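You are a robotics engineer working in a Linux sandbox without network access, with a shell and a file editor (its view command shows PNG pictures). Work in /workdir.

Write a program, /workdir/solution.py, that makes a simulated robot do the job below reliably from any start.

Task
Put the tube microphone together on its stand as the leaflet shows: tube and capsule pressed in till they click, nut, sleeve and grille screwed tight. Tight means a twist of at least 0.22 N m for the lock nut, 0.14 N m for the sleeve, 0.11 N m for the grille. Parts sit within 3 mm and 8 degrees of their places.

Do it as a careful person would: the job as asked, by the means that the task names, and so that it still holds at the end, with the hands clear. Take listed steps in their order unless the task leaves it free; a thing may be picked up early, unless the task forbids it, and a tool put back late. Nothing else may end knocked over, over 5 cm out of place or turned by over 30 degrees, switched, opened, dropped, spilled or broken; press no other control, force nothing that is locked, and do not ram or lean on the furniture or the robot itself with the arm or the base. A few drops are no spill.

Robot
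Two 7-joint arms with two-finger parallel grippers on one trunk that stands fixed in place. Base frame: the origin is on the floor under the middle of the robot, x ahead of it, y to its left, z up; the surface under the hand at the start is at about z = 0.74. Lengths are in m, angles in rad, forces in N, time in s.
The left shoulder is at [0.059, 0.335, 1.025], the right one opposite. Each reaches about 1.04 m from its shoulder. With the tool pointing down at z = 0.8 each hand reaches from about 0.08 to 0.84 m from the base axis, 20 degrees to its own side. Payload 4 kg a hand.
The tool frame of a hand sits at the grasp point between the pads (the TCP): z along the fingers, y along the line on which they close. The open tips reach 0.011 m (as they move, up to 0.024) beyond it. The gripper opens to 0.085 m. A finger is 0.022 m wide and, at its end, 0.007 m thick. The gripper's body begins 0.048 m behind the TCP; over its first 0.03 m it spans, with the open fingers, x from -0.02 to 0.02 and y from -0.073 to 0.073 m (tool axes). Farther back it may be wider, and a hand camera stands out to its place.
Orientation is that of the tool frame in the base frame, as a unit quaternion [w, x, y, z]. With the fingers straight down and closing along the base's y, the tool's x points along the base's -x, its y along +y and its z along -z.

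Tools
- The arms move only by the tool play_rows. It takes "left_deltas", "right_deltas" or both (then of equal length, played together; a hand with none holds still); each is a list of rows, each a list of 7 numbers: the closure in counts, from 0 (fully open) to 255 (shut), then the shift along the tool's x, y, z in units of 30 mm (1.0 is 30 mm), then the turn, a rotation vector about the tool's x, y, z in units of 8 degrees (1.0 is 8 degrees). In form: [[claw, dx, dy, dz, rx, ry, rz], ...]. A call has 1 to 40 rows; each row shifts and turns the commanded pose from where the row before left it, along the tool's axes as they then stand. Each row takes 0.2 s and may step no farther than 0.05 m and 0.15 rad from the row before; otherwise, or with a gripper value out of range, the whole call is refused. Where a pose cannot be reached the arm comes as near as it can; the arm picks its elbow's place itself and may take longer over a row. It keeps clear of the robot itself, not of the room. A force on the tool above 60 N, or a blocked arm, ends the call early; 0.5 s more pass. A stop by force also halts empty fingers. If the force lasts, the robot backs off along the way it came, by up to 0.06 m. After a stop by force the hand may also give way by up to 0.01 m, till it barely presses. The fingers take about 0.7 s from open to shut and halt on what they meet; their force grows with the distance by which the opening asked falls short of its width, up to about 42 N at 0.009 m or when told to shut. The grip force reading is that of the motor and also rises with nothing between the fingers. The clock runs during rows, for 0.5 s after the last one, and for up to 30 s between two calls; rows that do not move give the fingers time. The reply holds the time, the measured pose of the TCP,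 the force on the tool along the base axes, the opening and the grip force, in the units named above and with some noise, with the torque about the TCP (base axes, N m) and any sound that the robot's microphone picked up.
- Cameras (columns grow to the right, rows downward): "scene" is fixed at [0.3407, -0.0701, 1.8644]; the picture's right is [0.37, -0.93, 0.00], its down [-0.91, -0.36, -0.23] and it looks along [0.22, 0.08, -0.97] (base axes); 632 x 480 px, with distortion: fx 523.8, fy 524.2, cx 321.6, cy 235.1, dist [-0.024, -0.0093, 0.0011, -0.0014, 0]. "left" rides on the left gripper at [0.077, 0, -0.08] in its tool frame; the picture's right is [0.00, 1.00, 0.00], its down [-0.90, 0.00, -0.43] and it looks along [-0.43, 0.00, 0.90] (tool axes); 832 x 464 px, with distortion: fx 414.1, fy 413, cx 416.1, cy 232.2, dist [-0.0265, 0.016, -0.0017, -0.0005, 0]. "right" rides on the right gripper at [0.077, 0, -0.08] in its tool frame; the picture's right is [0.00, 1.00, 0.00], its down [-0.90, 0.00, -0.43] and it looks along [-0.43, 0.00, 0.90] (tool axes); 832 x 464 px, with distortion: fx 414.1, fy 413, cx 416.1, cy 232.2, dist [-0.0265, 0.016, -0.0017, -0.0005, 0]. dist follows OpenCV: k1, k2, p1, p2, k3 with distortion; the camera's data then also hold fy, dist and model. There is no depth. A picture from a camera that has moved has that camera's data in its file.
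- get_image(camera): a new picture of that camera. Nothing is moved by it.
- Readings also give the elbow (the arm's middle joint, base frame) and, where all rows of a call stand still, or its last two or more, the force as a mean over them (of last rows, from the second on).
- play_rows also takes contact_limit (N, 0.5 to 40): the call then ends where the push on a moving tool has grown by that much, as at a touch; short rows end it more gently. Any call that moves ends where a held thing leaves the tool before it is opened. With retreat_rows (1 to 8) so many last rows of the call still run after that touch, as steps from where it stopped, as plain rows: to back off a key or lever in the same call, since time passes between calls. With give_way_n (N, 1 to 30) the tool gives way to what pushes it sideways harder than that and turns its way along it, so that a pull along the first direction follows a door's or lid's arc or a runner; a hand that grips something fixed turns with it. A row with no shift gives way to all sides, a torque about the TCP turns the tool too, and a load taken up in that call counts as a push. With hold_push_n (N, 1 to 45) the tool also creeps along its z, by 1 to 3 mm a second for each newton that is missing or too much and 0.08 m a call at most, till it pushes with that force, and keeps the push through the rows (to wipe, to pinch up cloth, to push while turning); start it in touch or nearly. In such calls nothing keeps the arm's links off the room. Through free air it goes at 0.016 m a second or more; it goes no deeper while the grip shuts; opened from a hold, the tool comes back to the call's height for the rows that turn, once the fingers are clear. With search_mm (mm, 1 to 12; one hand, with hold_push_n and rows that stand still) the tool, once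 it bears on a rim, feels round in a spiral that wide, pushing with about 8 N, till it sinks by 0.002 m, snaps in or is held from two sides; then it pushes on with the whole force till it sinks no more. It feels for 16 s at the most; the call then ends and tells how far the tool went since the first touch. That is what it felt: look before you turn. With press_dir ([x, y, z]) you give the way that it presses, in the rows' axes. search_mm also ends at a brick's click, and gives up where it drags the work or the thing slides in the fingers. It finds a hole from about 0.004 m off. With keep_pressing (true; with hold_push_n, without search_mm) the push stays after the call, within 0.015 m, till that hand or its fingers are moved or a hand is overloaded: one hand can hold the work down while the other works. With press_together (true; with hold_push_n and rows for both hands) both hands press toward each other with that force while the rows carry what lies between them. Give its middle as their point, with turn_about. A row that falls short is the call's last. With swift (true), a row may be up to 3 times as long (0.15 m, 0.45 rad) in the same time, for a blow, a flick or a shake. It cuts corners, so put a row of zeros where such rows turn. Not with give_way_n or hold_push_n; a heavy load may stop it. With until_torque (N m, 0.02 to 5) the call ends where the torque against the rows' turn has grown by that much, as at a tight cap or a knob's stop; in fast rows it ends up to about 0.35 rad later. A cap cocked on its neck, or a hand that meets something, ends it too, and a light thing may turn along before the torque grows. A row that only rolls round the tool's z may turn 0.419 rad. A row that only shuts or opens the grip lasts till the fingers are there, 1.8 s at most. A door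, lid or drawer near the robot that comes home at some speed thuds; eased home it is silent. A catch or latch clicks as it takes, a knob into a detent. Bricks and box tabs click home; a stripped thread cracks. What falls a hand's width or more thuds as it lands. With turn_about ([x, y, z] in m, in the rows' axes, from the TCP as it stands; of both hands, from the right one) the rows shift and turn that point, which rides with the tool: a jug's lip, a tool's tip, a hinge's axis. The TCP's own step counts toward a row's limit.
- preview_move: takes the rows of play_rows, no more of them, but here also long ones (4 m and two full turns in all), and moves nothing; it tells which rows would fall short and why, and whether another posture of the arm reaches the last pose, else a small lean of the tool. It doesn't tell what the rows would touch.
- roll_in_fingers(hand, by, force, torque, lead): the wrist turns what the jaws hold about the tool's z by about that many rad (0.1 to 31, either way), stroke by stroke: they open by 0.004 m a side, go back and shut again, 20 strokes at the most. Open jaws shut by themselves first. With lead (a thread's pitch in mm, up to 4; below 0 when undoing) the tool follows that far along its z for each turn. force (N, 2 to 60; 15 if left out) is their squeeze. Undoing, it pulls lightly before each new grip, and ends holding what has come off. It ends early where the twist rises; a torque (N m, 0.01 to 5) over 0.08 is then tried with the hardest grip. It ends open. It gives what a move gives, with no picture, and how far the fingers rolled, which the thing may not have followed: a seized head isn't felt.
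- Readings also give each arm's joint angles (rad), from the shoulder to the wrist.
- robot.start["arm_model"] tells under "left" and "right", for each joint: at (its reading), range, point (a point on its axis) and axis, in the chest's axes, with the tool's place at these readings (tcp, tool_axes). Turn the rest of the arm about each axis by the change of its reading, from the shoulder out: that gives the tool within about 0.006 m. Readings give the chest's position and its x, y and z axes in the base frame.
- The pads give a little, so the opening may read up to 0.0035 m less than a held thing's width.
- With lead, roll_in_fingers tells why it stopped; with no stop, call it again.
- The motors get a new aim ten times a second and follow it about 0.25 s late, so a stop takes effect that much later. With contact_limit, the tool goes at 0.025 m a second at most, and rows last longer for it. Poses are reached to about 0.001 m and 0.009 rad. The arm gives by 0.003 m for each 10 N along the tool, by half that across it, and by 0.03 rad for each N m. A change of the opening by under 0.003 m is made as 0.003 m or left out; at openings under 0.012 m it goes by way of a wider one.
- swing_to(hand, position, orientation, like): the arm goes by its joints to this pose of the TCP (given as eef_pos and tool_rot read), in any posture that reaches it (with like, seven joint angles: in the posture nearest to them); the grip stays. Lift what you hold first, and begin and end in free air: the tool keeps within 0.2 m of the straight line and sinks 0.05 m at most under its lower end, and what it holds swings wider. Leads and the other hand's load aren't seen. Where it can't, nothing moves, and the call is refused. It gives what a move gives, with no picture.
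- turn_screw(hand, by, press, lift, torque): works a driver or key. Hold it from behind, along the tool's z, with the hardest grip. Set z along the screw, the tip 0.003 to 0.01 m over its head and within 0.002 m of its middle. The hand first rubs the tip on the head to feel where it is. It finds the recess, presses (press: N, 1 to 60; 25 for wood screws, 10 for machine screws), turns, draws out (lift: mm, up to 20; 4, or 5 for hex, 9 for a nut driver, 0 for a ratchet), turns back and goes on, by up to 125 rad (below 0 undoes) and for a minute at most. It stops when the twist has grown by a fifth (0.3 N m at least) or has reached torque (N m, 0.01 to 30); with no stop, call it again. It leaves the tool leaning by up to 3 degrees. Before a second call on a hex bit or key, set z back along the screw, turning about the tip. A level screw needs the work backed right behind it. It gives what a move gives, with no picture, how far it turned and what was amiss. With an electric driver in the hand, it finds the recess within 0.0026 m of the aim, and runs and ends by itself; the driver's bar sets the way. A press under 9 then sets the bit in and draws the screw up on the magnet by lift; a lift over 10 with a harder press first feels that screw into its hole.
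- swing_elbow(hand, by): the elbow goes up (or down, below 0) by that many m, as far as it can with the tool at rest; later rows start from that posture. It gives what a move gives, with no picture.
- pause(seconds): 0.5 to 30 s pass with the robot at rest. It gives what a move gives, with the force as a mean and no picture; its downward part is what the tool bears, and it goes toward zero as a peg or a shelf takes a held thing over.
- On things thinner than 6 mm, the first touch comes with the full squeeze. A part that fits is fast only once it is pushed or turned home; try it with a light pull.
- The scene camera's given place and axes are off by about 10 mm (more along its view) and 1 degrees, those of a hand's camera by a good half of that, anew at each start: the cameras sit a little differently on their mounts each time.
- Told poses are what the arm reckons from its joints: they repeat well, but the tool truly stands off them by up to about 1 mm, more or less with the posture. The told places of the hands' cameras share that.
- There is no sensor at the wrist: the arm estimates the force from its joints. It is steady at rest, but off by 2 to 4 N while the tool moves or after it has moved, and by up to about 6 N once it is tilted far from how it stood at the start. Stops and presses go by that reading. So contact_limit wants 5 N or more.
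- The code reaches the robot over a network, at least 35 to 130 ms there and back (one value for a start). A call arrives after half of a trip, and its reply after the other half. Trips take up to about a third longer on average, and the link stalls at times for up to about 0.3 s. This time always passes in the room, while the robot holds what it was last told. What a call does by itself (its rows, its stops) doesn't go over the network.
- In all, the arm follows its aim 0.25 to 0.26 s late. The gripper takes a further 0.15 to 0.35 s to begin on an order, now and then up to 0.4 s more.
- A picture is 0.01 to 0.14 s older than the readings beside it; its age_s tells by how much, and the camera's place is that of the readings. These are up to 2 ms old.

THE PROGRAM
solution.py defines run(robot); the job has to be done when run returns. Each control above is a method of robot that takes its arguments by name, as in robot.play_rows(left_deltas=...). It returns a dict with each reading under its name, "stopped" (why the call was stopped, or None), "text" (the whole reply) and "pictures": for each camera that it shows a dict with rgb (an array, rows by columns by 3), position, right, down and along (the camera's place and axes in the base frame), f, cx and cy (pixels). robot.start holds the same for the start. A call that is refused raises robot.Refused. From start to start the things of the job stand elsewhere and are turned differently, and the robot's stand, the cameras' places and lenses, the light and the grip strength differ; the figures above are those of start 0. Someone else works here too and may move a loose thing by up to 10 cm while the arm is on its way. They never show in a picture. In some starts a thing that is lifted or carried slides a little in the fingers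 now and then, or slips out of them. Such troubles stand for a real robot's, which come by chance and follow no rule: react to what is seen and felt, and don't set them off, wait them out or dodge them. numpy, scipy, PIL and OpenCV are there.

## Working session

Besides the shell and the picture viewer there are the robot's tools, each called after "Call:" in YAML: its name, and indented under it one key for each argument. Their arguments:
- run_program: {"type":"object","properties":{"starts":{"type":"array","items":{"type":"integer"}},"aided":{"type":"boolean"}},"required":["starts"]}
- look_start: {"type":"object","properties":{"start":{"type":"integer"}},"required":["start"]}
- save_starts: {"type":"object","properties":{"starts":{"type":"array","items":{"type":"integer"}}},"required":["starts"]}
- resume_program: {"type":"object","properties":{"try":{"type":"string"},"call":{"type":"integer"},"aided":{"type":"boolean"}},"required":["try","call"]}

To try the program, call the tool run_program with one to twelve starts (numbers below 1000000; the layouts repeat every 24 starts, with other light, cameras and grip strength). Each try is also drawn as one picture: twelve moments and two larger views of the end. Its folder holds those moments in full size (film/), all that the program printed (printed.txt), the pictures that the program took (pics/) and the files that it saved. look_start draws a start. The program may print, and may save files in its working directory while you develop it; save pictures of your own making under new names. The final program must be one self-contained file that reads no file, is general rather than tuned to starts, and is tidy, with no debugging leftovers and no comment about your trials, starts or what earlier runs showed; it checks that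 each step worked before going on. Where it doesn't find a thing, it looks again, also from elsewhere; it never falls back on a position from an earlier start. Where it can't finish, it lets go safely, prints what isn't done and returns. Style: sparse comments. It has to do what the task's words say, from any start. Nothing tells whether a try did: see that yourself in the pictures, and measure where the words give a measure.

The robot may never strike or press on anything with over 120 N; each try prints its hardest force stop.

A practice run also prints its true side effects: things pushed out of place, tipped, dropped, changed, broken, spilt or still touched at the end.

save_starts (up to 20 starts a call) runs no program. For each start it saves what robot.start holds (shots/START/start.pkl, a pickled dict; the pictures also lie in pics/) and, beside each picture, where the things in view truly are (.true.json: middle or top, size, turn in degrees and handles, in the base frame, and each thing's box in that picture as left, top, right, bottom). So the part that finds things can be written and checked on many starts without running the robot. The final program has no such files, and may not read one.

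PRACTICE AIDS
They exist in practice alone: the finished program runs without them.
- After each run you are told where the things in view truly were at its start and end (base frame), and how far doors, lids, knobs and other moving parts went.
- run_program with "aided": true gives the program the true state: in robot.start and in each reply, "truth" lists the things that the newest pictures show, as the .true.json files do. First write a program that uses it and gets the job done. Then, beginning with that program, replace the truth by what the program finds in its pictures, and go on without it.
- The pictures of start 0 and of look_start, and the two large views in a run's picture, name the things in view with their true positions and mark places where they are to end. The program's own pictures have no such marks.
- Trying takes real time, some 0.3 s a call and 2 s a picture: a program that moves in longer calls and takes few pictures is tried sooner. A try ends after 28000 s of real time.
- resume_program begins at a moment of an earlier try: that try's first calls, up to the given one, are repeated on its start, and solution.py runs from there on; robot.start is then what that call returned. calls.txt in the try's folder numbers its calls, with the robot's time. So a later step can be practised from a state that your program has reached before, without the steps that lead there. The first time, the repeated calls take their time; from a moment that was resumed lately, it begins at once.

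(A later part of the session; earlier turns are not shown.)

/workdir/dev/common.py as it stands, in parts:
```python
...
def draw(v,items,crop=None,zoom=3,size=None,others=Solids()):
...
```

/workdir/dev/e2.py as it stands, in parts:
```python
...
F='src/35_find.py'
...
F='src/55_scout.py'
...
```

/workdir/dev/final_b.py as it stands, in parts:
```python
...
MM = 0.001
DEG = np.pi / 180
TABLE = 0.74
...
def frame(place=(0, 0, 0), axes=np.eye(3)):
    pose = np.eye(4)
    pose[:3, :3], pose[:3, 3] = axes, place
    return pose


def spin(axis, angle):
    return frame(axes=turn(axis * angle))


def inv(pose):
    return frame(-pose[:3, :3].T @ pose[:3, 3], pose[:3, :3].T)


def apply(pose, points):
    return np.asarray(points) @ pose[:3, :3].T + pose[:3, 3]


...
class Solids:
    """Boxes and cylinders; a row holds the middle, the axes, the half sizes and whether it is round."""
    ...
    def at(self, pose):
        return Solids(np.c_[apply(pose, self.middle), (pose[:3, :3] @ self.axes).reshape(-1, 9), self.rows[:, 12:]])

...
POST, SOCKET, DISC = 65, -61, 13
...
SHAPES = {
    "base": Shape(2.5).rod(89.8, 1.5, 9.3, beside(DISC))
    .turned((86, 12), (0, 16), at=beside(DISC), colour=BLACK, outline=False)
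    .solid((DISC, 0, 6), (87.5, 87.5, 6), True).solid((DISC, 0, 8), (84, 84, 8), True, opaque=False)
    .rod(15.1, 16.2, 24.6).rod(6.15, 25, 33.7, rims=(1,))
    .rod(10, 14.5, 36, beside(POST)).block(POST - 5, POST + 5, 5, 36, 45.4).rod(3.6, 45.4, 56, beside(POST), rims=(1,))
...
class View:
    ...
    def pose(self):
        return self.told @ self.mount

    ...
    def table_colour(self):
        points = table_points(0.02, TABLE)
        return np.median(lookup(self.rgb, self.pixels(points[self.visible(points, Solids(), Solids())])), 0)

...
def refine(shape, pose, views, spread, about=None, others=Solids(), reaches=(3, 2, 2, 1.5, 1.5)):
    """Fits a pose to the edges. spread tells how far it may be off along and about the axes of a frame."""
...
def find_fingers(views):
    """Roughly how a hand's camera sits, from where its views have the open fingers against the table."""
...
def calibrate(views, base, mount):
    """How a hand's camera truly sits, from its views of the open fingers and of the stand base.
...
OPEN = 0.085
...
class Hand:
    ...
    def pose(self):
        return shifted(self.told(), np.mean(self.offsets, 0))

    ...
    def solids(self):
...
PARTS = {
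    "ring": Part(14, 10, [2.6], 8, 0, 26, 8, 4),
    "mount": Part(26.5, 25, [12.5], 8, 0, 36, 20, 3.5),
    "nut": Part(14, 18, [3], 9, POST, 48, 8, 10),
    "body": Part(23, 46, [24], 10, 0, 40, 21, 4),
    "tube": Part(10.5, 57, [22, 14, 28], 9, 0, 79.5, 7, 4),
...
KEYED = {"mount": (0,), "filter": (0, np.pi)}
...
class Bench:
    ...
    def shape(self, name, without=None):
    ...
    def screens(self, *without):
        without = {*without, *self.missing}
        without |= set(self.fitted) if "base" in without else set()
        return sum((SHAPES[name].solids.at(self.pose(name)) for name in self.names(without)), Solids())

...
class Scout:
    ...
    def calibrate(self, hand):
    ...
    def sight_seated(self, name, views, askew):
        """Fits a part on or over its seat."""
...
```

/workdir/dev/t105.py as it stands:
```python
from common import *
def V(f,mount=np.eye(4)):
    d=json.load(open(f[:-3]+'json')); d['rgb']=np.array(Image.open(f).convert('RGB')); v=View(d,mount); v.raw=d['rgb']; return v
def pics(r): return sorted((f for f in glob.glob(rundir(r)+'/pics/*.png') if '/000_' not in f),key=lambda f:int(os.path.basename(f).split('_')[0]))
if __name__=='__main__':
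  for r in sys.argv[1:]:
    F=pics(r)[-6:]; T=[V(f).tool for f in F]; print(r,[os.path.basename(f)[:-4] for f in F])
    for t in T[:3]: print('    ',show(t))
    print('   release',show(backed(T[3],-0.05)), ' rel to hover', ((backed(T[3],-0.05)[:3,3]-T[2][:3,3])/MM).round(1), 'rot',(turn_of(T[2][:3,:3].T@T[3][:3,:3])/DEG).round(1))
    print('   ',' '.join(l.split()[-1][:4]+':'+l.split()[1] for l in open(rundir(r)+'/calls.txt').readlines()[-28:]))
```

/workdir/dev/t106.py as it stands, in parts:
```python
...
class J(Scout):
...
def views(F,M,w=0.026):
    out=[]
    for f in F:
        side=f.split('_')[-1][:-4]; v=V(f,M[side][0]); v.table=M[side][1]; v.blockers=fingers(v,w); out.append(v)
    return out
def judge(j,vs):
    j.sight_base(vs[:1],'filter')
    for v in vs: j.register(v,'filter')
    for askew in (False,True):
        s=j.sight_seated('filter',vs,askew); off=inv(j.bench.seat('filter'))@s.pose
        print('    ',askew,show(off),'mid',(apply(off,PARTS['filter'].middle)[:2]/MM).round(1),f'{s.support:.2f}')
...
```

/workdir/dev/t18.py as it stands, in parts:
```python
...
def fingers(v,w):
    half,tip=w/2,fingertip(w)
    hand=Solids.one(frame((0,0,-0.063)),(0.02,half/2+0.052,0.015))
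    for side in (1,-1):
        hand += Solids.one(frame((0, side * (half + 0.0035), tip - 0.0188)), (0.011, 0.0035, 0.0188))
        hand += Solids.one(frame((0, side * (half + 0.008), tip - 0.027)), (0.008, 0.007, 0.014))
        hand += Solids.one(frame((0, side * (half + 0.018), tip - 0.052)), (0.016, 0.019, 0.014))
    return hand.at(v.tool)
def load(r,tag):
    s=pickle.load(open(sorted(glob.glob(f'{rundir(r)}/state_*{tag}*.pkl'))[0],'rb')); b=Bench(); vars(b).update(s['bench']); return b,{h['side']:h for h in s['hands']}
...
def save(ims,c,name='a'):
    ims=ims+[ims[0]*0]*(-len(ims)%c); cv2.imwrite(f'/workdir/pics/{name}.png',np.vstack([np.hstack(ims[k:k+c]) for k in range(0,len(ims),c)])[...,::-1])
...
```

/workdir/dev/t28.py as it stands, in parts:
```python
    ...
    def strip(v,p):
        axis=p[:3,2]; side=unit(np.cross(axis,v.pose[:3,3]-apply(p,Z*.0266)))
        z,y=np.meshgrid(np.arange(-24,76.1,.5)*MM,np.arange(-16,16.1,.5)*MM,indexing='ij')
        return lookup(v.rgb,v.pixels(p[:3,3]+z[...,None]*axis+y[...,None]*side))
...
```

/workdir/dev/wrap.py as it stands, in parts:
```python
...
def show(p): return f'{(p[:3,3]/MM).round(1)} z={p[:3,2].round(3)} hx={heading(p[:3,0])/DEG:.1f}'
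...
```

```bash
cd /workdir; ls runs/045_start722; cat > dev/chk.py <<'E'
import re,sys,numpy as np
for l in sys.stdin:
    if not l.strip(): continue
    tag,l=l.split(':',1)
    T={m[0].strip():(np.array(eval(m[1])),float(m[2])) for m in re.findall(r'([a-z ]+) middle (\[[^]]*\]), turned (\S+)',l)}
    b,t=T['stand base']; u=np.array([np.sin(np.radians(t)),-np.cos(np.radians(t)),0]); v=np.cross([0,0,1],u); out=tag
    for n,a,z in (('shock mount',-3,.787),('lock nut',-52,.797),('microphone body',13,.803),('sleeve',13,.861),('grille',13,.925),('pop filter',74,.865)):
        if n in T: d=(T[n][0]-b)*1000; out+=f' | {n.split()[-1]} {d@u-a:.1f} {d@v:.1f} {(T[n][0][2]-z)*1000:.0f}'
        else: out+=f' | {n} unseen'
    print(out)
E
python3 dev/chk.py <<'E'
722: stand base middle [0.514, 0.234, 0.768], turned 13.0 degrees; shock mount middle [0.513, 0.237, 0.787], turned 13.0 degrees; microphone body middle [0.518, 0.222, 0.803], turned 140.0 degrees; pop filter middle [0.531, 0.162, 0.865], turned 13.0 degrees; sleeve middle [0.518, 0.222, 0.861], turned 75.0 degrees; grille middle [0.518, 0.222, 0.925], turned -108.0 degrees
723: stand base middle [0.687, 0.169, 0.768], turned -75.0 degrees; shock mount middle [0.689, 0.17, 0.787], turned -75.0 degrees; microphone body middle [0.675, 0.166, 0.803], turned -23.0 degrees; pop filter middle [0.615, 0.15, 0.865], turned -75.0 degrees; lock nut middle [0.737, 0.183, 0.797], turned -16.0 degrees; sleeve middle [0.675, 0.166, 0.861], turned -150.0 degrees; grille middle [0.675, 0.166, 0.925], turned 39.0 degrees
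724: stand base middle [0.542, 0.025, 0.768], turned -176.0 degrees; shock mount middle [0.542, 0.022, 0.787], turned -176.0 degrees; microphone body middle [0.542, 0.038, 0.803], turned 88.0 degrees; pop filter middle [0.538, 0.098, 0.865], turned -177.0 degrees; lock nut middle [0.546, -0.027, 0.797], turned -113.0 degrees; sleeve middle [0.542, 0.038, 0.861], turned 19.0 degrees; grille middle [0.542, 0.038, 0.925], turned -156.0 degrees
725: stand base middle [0.711, 0.147, 0.768], turned 95.0 degrees; shock mount middle [0.708, 0.146, 0.787], turned 95.0 degrees; microphone body middle [0.725, 0.148, 0.803], turned 122.0 degrees; pop filter middle [0.785, 0.153, 0.865], turned -86.0 degrees; lock nut middle [0.659, 0.143, 0.797], turned 147.0 degrees; sleeve middle [0.725, 0.148, 0.861], turned -135.0 degrees; grille middle [0.725, 0.148, 0.925], turned 89.0 degrees
726: stand base middle [0.714, 0.056, 0.768], turned -80.0 degrees; shock mount middle [0.717, 0.057, 0.787], turned -80.0 degrees; microphone body middle [0.702, 0.055, 0.803], turned -11.0 degrees; pop filter middle [0.642, 0.042, 0.865], turned -80.0 degrees; lock nut middle [0.765, 0.065, 0.797], turned 31.0 degrees; sleeve middle [0.702, 0.055, 0.861], turned -145.0 degrees; grille middle [0.702, 0.055, 0.925], turned -160.0 degrees
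727: stand base middle [0.57, 0.084, 0.768], turned -179.0 degrees; shock mount middle [0.571, 0.081, 0.787], turned -180.0 degrees; microphone body middle [0.572, 0.097, 0.803], turned 78.0 degrees; pop filter middle [0.572, 0.158, 0.865], turned -180.0 degrees; lock nut middle [0.571, 0.032, 0.797], turned 156.0 degrees; sleeve middle [0.572, 0.097, 0.861], turned -120.0 degrees; grille middle [0.572, 0.097, 0.925], turned -151.0 degrees
E
```

```text
calls.txt
film
film.png
pics
printed.txt
solution.py
722 | mount -0.1 -0.3 0 | lock nut unseen | body -0.4 1.2 0 | sleeve -0.4 1.2 0 | grille -0.4 1.2 0 | filter -0.0 0.4 0
723 | mount 0.8 -0.4 0 | nut 0.1 -0.6 0 | body -0.6 -0.2 0 | sleeve -0.6 -0.2 0 | grille -0.6 -0.2 0 | filter 0.5 -0.3 0
724 | mount 0.0 0.2 0 | nut -0.2 -0.4 0 | body -0.0 -0.9 0 | sleeve -0.0 -0.9 0 | grille -0.0 -0.9 0 | filter -0.9 -1.1 0
725 | mount -0.1 -0.7 0 | nut -0.2 0.5 0 | body 1.0 -0.2 0 | sleeve 1.0 -0.2 0 | grille 1.0 -0.2 0 | filter 0.2 -0.5 0
726 | mount -0.1 -0.5 0 | nut 0.2 -0.0 0 | body -1.0 -1.1 0 | sleeve -1.0 -1.1 0 | grille -1.0 -1.1 0 | filter -0.7 1.3 0
727 | mount -0.0 -0.9 0 | nut -0.0 -0.1 0 | body -0.0 -2.2 0 | sleeve -0.0 -2.2 0 | grille -0.0 -2.2 0 | filter -0.0 -3.3 0
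```

View /workdir/runs/045_start722/film.png

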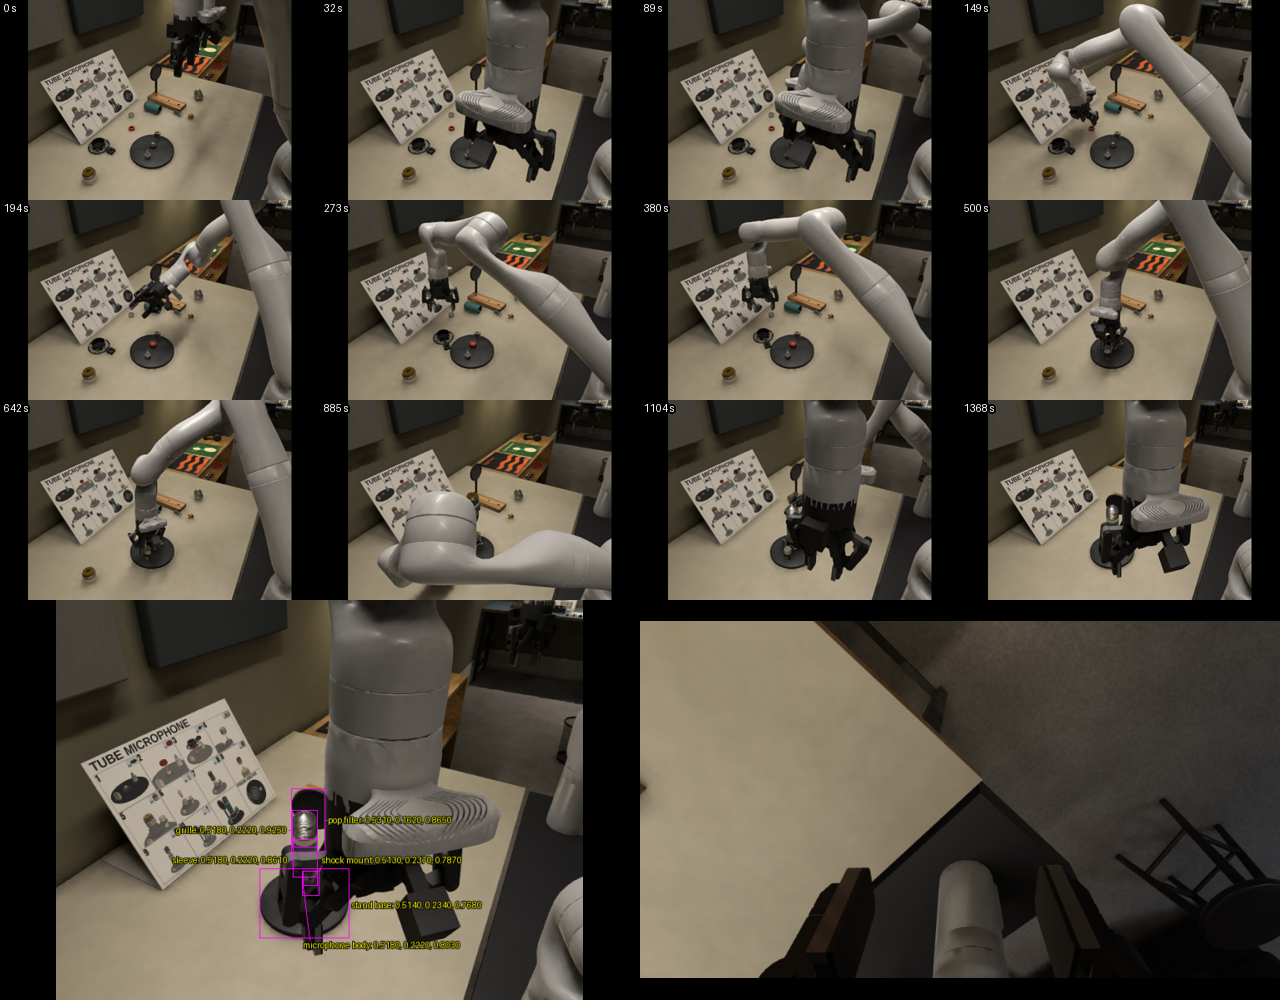

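View /workdir/runs/045_start727/film.png

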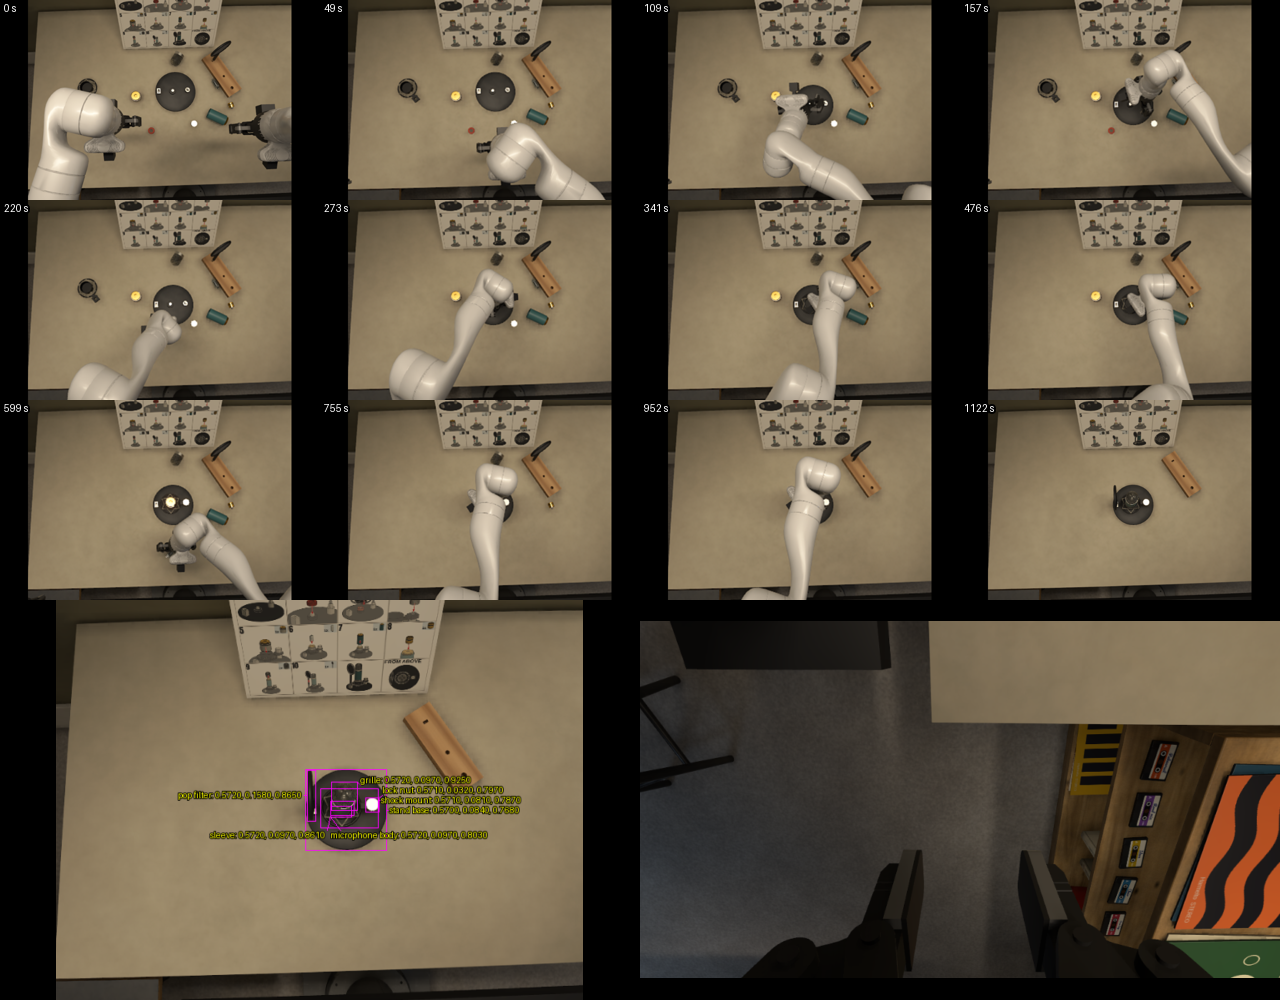

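```bash
cd /workdir; tail -32 runs/045_start727/calls.txt | cut -c1-150; ls runs/045_start727/pics | grep png | tr '\n' ' '
```

```text
352 1048.2 s play_rows
353 1050.8 s play_rows
354 1054.4 s swing_to
355 1057.7 s swing_to
356 1058.6 s swing_to
357 1062.1 s swing_to
358 1063.6 s swing_to
359 1063.6 s get_image
360 1066.7 s swing_to
361 1066.8 s get_image
362 1070.2 s play_rows
363 1070.2 s get_image
364 1072.8 s play_rows
365 1074.6 s play_rows
366 1074.7 s get_image
367 1077.3 s play_rows
368 1083.7 s play_rows
369 1084.9 s play_rows
370 1088.4 s play_rows
371 1089.6 s play_rows
372 1090.7 s play_rows
373 1093.2 s play_rows
374 1093.3 s get_image
375 1095.9 s swing_to
376 1098.3 s swing_to
377 1099.9 s play_rows
378 1099.9 s get_image
379 1105.7 s swing_to
380 1105.8 s get_image
381 1112.6 s play_rows
382 1117.8 s swing_to
383 1121.8 s swing_to
000_left.png 000_right.png 000_scene.png 004_left.png 006_left.png 011_left.png 017_right.png 019_right.png 022_right.png 025_right.png 028_right.png 030_right.png 033_right.png 037_right.png 040_right.png 044_right.png 046_right.png 050_right.png 053_right.png 056_left.png 059_left.png 062_left.png 067_left.png 069_left.png 077_left.png 079_left.png 081_left.png 087_left.png 091_left.png 093_left.png 100_left.png 102_left.png 104_left.png 111_left.png 114_left.png 117_left.png 122_left.png 124_left.png 126_left.png 132_left.png 135_left.png 162_left.png 165_left.png 167_left.png 173_left.png 175_left.png 177_left.png 182_left.png 186_left.png 190_left.png 195_right.png 197_right.png 202_right.png 205_right.png 211_right.png 214_right.png 217_right.png 219_right.png 223_right.png 227_right.png 229_right.png 231_right.png 238_right.png 243_right.png 246_right.png 250_right.png 255_right.png 257_right.png 259_right.png 264_right.png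 271_left.png 293_left.png 297_right.png 299_right.png 303_right.png 305_right.png 307_right.png 310_right.png 317_right.png 320_left.png 329_left.png 334_left.png 336_left.png 340_left.png 345_left.png 347_left.png 349_left.png 354_left.png 359_left.png 384_left.png 390_left.png 392_left.png 403_left.png 405_left.png 407_left.png 410_left.png 418_left.png 422_left.png 424_left.png 
```

```bash
cd /workdir; cat > dev/t112.py <<'E'
from t106 import *
r='045_start727'; base=P(0.570,0.084,TABLE,-179+90)@frame((-DISC*MM,0,0)); F=pics(r)
def f(n): return [x for x in F if os.path.basename(x).startswith(f'{n:03d}_')][0]
M={}
for side,own,near in (('left',(4,6,11),(56,59,62)),('right',(17,19,22),(46,50,53))):
    own=[V(f(n)) for n in own]; table=np.median([v.table_colour() for v in own],0); near=[V(f(n)) for n in near]
    for v in own+near: v.table=table; v.blockers=fingers(v,OPEN)
    m,bb,s,_=calibrate(near,base,find_fingers(own)); m,bb,s,_=calibrate(near,bb,m); M[side]=(m,table,bb); print(side,show(bb),apply(bb,X*DISC*MM),s)
for yaw in (-1,0,1):
    j=J(); j.bench.missing=set(); j.bench.poses['base']=M['left'][2]@spin(Z,yaw*DEG)
    for n in PARTS: j.bench.fitted[n]=PARTS[n].seat
    vs=views(F[-2:],M,OPEN); judge(j,vs); print('  base',show(j.bench.poses['base']))
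    s=j.sight_seated('filter',vs,False); print('  mid',apply(s.pose,PARTS['filter'].middle))
    if yaw==0:
        ims=[draw(v,[(SHAPES['filter'],s.pose),(j.bench.shape('base','filter'),j.bench.poses['base'])],crop=(150,0,532,464),zoom=1.8) for v in vs]; save(ims,2)
E
cd dev; python3 t112.py
```

```text
left [569.94  98.45 739.95] z=[ 0. -0.  1.] hx=-89.0 [0.5702 0.0854 0.7399] 0.5870595271785762
right [568.71  97.88 741.4 ] z=[-0.  0.  1.] hx=-89.0 [0.5689 0.0849 0.7414] 0.6228427014299791
     False [ 0.2  -0.33  0.3 ] z=[-0.003  0.013  1.   ] hx=-0.1 mid [-0.1  1.1] 0.33
     True [ 0.44 -0.25  0.29] z=[-0.004  0.012  1.   ] hx=-0.1 mid [-0.   1.1] 0.32
  base [570.99  98.4  740.05] z=[0. 0. 1.] hx=-89.2
  mid [0.5712 0.1595 0.8633]
     False [ 0.47 -0.01  0.62] z=[-0.005  0.013  1.   ] hx=-0.2 mid [-0.1  1.4] 0.32
     True [0.58 0.18 0.2 ] z=[-0.004  0.012  1.   ] hx=-0.1 mid [0.1 1.4] 0.31
  base [570.95  98.41 740.09] z=[0. 0. 1.] hx=-88.9
  mid [0.5712 0.1595 0.8637]
     False [0.29 0.04 0.22] z=[-0.002  0.014  1.   ] hx=-0.3 mid [0.1 1.5] 0.32
     True [0.6  0.39 0.19] z=[-0.004  0.011  1.   ] hx=-0.2 mid [0.2 1.6] 0.32
  base [570.92  98.42 740.08] z=[0. 0. 1.] hx=-88.8
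  mid [0.5711 0.1594 0.8633]
```

View /workdir/pics/a.png

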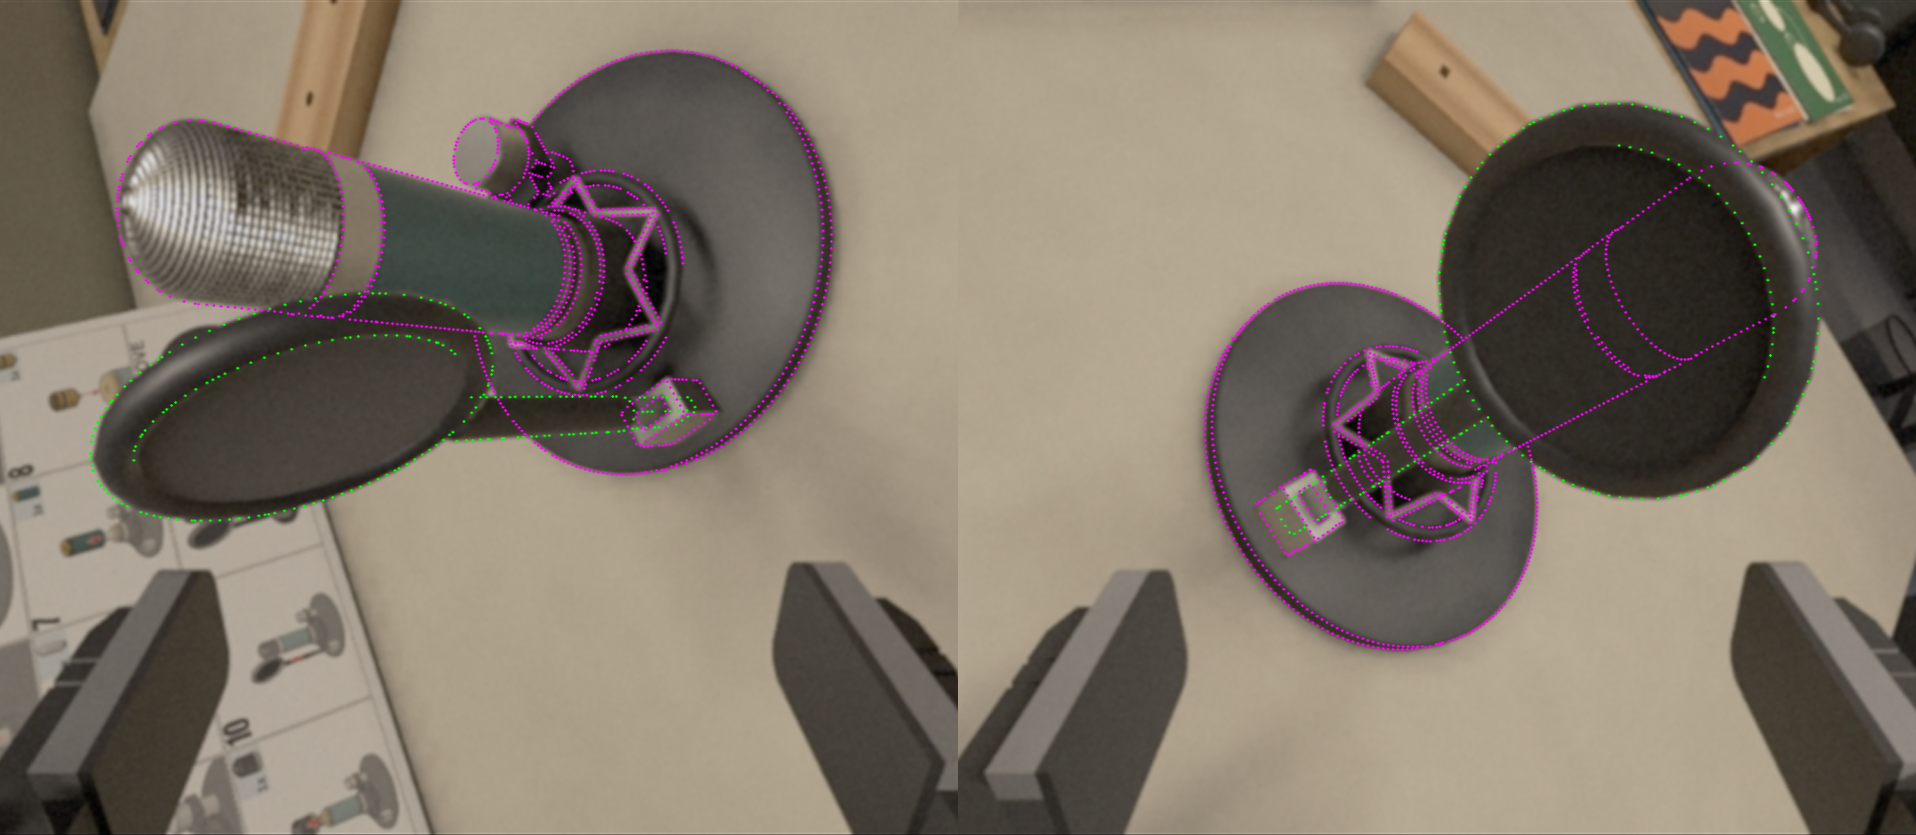

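```bash
cd /workdir; cat > dev/t113.py <<'E'
from t106 import *
r='045_start727'; base=P(0.570,0.084,TABLE,-179+90)@frame((-DISC*MM,0,0)); F=pics(r)
def f(n): return [x for x in F if os.path.basename(x).startswith(f'{n:03d}_')][0]
own=[V(f(n)) for n in (4,6,11)]; table=np.median([v.table_colour() for v in own],0); near=[V(f(n)) for n in (56,59,62)]
for v in own+near: v.table=table; v.blockers=fingers(v,OPEN)
m,bb,s,_=calibrate(near,base,find_fingers(own)); m,bb,s,_=calibrate(near,bb,m); M={'left':(m,table,bb)}
j=J(); B=j.bench; B.missing=set(); B.poses['base']=bb
for n in PARTS: B.fitted[n]=PARTS[n].seat
rest=sum((SHAPES[n].solids.at(B.pose(n)) for n in PARTS),Solids())
vs=views(F[-2:],M,OPEN)
for group in ([vs[0]],[vs[1]],vs):
    p,s=refine(SHAPES['base'],bb,group,(2e-3,2e-3,3e-4,1e-4,1e-4,0.02),None,rest,(4,3,2,2,1.5,1.5)); print('base',show(p),round(s,2))
B.poses['base']=p
for n in ('mount','nut','body','sleeve','grille','filter'):
    q,s=refine(SHAPES[n],B.pose(n),vs,(2e-3,2e-3,2e-3)+((0.02,)*3 if n in KEYED else (0.003,0.003,1e-4)),None,B.screens(n),(5,4,3,2,2,1.5,1.5)); off=inv(B.pose(n))@q
    print(n,show(off),apply(off,PARTS[n].middle)[:2]/MM,round(s,2))
E
cd dev; python3 t113.py; grep -h "pop filter" -r /workdir/shots/10[0-3]/pics/000_scene.true.json | head -3; python3 - <<'E'
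import json,glob
d=json.load(open(glob.glob('/workdir/shots/100/pics/*scene*true.json')[0])); 
for t in (d if isinstance(d,list) else d.get('things',d)): print(t)
E
```

```text
base [570.8   98.16 739.79] z=[ 0. -0.  1.] hx=-89.1 0.47
base [570.88  98.09 739.81] z=[ 0. -0.  1.] hx=-89.1 0.52
base [570.84  98.1  739.76] z=[ 0. -0.  1.] hx=-89.1 0.51
mount [0.4  1.16 0.43] z=[ 0.    -0.007  1.   ] hx=-0.6 [0.3992 1.078 ] 0.28
nut [-0.79 -0.34  1.2 ] z=[-0.  0.  1.] hx=0.0 [-0.7951 -0.3336] 0.36
body [0.35 1.82 0.56] z=[0. 0. 1.] hx=-0.0 [0.3573 1.8271] 0.47
sleeve [-2.01  0.09 -0.77] z=[-0.001  0.002  1.   ] hx=0.0 [-2.0541  0.1794] 0.33
grille [ 0.86  2.33 -0.47] z=[0. 0. 1.] hx=-0.0 [0.8674 2.3369] 0.48
filter [0.4  0.32 0.42] z=[-0.003  0.022  1.   ] hx=-0.5 [0.1287 2.6832] 0.34grep: /workdir/shots/10[0-3]/pics/000_scene.true.json: No such file or directory
Traceback (most recent call last):
  File "<stdin>", line 2, in <module>
IndexError: list index out of range
```

```bash
cd /workdir; for d in runs/044_* runs/041_*; do echo "## $d"; awk '/^  ==/{p=$2} /base moved/{if (match($0,/\] \[[^]]*\] *$/)) last[p]=substr($0,RSTART+2)} /seated (mount|body|sleeve|grille)/{s=$0; sub(/z=\[[^]]*\] /,"",s); sub(/ col.*/,"",s); gsub(/ +/," ",s); printf "%s;", s} END{print ""; for (k in last) printf "   %s bearer %s", k, last[k]; print ""}' $d/log.txt | cut -c1-420; done
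```

```text
## runs/044_start600
 seated mount [0. 0. 0.2] hx=-0.1 sup 0.39; seated body [ 0.6 0.2 -0.2] hx=-0.0 sup 0.36; seated sleeve [-1.1 -0.4 2.6] hx=-0.1 sup 0.35; seated sleeve [-0.2 0.4 -1.1] hx=-0.0 sup 0.19; seated sleeve [-0.8 0.1 -0.4] hx=-0.0 sup 0.33; seated sleeve [-1. 0.4 -0.5] hx=-0.1 sup 0.40; seated grille [-0.6 -0.1 2.4] hx=0.0 sup 0.42; seated grille [0. 0.1 5.6] hx=0.0 sup 0.08; seated grille [-0.5 -0.3 -0.4] hx=-0.1 sup 0.48;
   capsule bearer [ 0.4  0.7 77.6]    body bearer [ 0.2  0.  36. ]    grille bearer [ 0.6  0.6 77.6]    tube bearer [ 0.9  0.6 40. ]    sleeve bearer [ 1.2  0.4 40. ] 
## runs/044_start601
 seated mount [-0.1 0.4 0.6] hx=-0.3 sup 0.29; seated body [0.3 0.2 0.5] hx=-0.0 sup 0.50; seated sleeve [ 0.3 -0.3 2.5] hx=0.0 sup 0.60; seated sleeve [-0.1 -0.7 0.1] hx=0.0 sup 0.51; seated grille [-0.2 0.5 3.5] hx=-0.1 sup 0.57; seated grille [-0.2 -0.5 1.9] hx=0.0 sup 0.32;
   capsule bearer [-0.5  0.6 78.1]    body bearer [-0.2  0.8 36. ]    grille bearer [-0.6  0.7 78.1]    tube bearer [-0.5  1.3 40. ]    sleeve bearer [-0.5  1.3 40. ] 
## runs/044_start605
 seated mount [ 0.1 -0.2 0.7] hx=0.1 sup 0.43; seated body [-0.5 -0.5 0.8] hx=0.0 sup 0.48; seated sleeve [-0.1 -0.3 3.8] hx=0.1 sup 0.38; seated sleeve [-0.7 -0.2 0.3] hx=0.0 sup 0.38; seated grille [0.6 0. 3.3] hx=-0.0 sup 0.54; seated grille [ 0. -0.3 3.4] hx=0.0 sup 0.36; seated grille [-0.1 -0.2 -0.4] hx=-0.1 sup 0.61; seated grille [-0.1 -0.2 -0.4] hx=-0.2 sup 0.61;
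   capsule bearer [-0.3 -0.9 78.3]    body bearer [ 0.2 -0.5 36. ]    grille bearer [-0.3 -0.6 78.3]    tube bearer [-0.3 -1.  40. ]    sleeve bearer [-0.2 -1.1 40. ] 
## runs/044_start608
 seated mount [ 0.2 -0. 0.8] hx=-0.1 sup 0.17; seated mount [ 0.3 -0.2 0.7] hx=-0.0 sup 0.18; seated mount [ 0.2 -0.3 1. ] hx=0.0 sup 0.18; seated body [ 0.5 -0. 0.4] hx=0.0 sup 0.28; seated sleeve [-0.5 -0.5 3. ] hx=-0.0 sup 0.37; seated sleeve [-0.5 0.1 0.4] hx=0.0 sup 0.35; seated grille [0.5 0.2 4.4] hx=-0.1 sup 0.54; seated grille [-0.9 0. 1. ] hx=0.0 sup 0.34;
   capsule bearer [ 0.5  0.3 78.4]    body bearer [ 0.3  0.1 36. ]    grille bearer [ 0.5  0.3 78.4]    tube bearer [ 0.7  0.  40. ]    sleeve bearer [ 0.7  0.  40. ] 
## runs/044_start610
 seated mount [ 0.3 -0.2 0.5] hx=0.2 sup 0.31; seated body [ 0.4 -0.6 0.9] hx=-0.0 sup 0.49; seated sleeve [0.4 0.7 3.3] hx=0.2 sup 0.63; seated sleeve [-0.2 0.7 0.4] hx=-0.0 sup 0.54; seated grille [-0.6 0. 3.7] hx=-0.0 sup 0.54; seated grille [-0.1 0.8 0.6] hx=-0.0 sup 0.48;
   capsule bearer [ 1.1 -0.  78.4]    body bearer [ 0.3  0.2 36. ]    grille bearer [ 1.2 -0.2 78.4]    tube bearer [ 1.2 -0.  40. ]    sleeve bearer [ 1.2 -0.  40. ] 
## runs/044_start615
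 seated mount [ 0. -0.6 0.4] hx=0.2 sup 0.34; seated body [ 0.3 0.3 -0.1] hx=0.0 sup 0.49; seated sleeve [-0.2 0.3 2.9] hx=-0.1 sup 0.51; seated sleeve [ 0.3 0.7 -0.1] hx=-0.0 sup 0.47; seated grille [ 0.1 -0.4 3.4] hx=-0.0 sup 0.51; seated grille [ 0.1 0.3 -0.4] hx=-0.0 sup 0.45;
   capsule bearer [ 0.4  0.4 77.9]    body bearer [ 0.2 -0.5 36. ]    grille bearer [ 0.7  0.1 77.9]    tube bearer [ 0.6  0.  40. ]    sleeve bearer [ 0.6  0.  40. ] 
## runs/041_start423
 seated mount [-0.4 -0. 0.8] hx=0.2 sup 0.32; seated body [0.4 0.1 0.2] hx=-0.0 sup 0.47; seated sleeve [-0.5 0.4 3.2] hx=-0.1 sup 0.57; seated sleeve [0.1 0.8 0. ] hx=-0.0 sup 0.46; seated grille [-0.5 -0.8 3.5] hx=-0.1 sup 0.52; seated grille [0.5 0.2 0.7] hx=-0.0 sup 0.47;
   capsule bearer [ 0.2  0.8 78. ]    body bearer [-0.2  0.1 36. ]    grille bearer [ 0.4  0.7 78. ]    tube bearer [ 0.4  0.3 40. ]    sleeve bearer [ 0.4  0.3 40. ] 
## runs/041_start428
 seated mount [ 0.3 -0. 0.4] hx=0.1 sup 0.44; seated body [-0.5 0.2 0.6] hx=0.0 sup 0.52; seated sleeve [ 0.6 -0.3 3.7] hx=-0.0 sup 0.61; seated sleeve [0.7 0.3 0.6] hx=0.0 sup 0.61; seated grille [0.2 0.1 4. ] hx=-0.2 sup 0.60; seated grille [ 0.7 -0.4 0.7] hx=-0.0 sup 0.57;
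   capsule bearer [ 0.5  0.6 78.6]    body bearer [ 0.3  0.1 36. ]    grille bearer [ 0.5  0.6 78.6]    tube bearer [ 0.1  0.5 40. ]    sleeve bearer [ 0.2  0.3 40. ] 
## runs/041_start429
 seated mount [ 0.2 -0.1 0.6] hx=0.4 sup 0.31; seated body [-0.3 0.5 0.5] hx=0.0 sup 0.38; seated sleeve [ 0.3 -0.1 3.3] hx=-0.1 sup 0.48; seated sleeve [0.5 0.1 0.7] hx=0.0 sup 0.43; seated grille [0. 0. 3.8] hx=-0.0 sup 0.36; seated grille [ 0.9 -0.1 0.6] hx=-0.0 sup 0.43;
   capsule bearer [ 0.4  0.9 78.7]    body bearer [ 0.5 -0.1 36. ]    grille bearer [ 0.4  1.2 78.7]    tube bearer [ 0.3  0.9 40. ]    sleeve bearer [ 0.3  0.9 40. ] 
## runs/041_start430
 seated mount [-0.2 0.3 -0.5] hx=-0.1 sup 0.43; seated body [0.6 0.6 0.6] hx=0.0 sup 0.49; seated sleeve [-0.1 -0.7 2.9] hx=0.0 sup 0.50; seated sleeve [ 0.3 -0. -1.2] hx=0.0 sup 0.20; seated sleeve [ 0.1 -0. -0.4] hx=-0.1 sup 0.53; seated sleeve [ 0.1 -0.1 -0.4] hx=-0.2 sup 0.54; seated grille [-0. 0.2 3.5] hx=0.0 sup 0.56; seated grille [ 0.3 -0.2 -0.1] hx=0.0 sup 0.32;
   capsule bearer [ 0.6  0.7 77.6]    body bearer [-0.2  0.4 36. ]    grille bearer [ 0.7  0.7 77.6]    tube bearer [ 0.4  1.  40. ]    sleeve bearer [ 0.6  0.7 40. ] 
## runs/041_start431
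 seated mount [-0.2 -0.2 0.8] hx=-0.0 sup 0.41; seated body [-0. 0.1 1.6] hx=-0.0 sup 0.36; seated sleeve [0. 0.1 3.7] hx=0.1 sup 0.57; seated sleeve [0.2 0.2 0.6] hx=-0.0 sup 0.52; seated grille [ 0.7 -0.2 3.4] hx=0.0 sup 0.58; seated grille [ 0.6 -0.3 -0.2] hx=0.0 sup 0.48;
   capsule bearer [ 0.4  0.  78.6]    body bearer [-0.1 -0.1 36. ]    grille bearer [ 0.5 -0.  78.6]    tube bearer [ 0.2 -0.  40. ]    sleeve bearer [ 0.2 -0.  40. ] 
## runs/041_start446
 seated mount [-0.1 0. 0.3] hx=-0.1 sup 0.30; seated body [0.4 0.4 0.8] hx=0.0 sup 0.62; seated sleeve [-0.3 -0.2 4.3] hx=0.0 sup 0.64; seated sleeve [-0.1 -0.3 1.8] hx=0.0 sup 0.09; seated sleeve [-0.6 -1.5 -0.2] hx=0.0 sup 0.50; seated sleeve [-0.6 -1.8 -0.2] hx=-0.2 sup 0.53; seated grille [-0.1 0.7 3.8] hx=-0.0 sup 0.60; seated grille [-0.6 -0.9 1.3] hx=0.0 sup 0.24;
   capsule bearer [ 0.1  1.  77.8]    body bearer [-0.2 -0.  36. ]    grille bearer [ 0.9  0.6 77.8]    tube bearer [ 0.1  0.8 40. ]    sleeve bearer [ 0.1  1.  40. ] 
```

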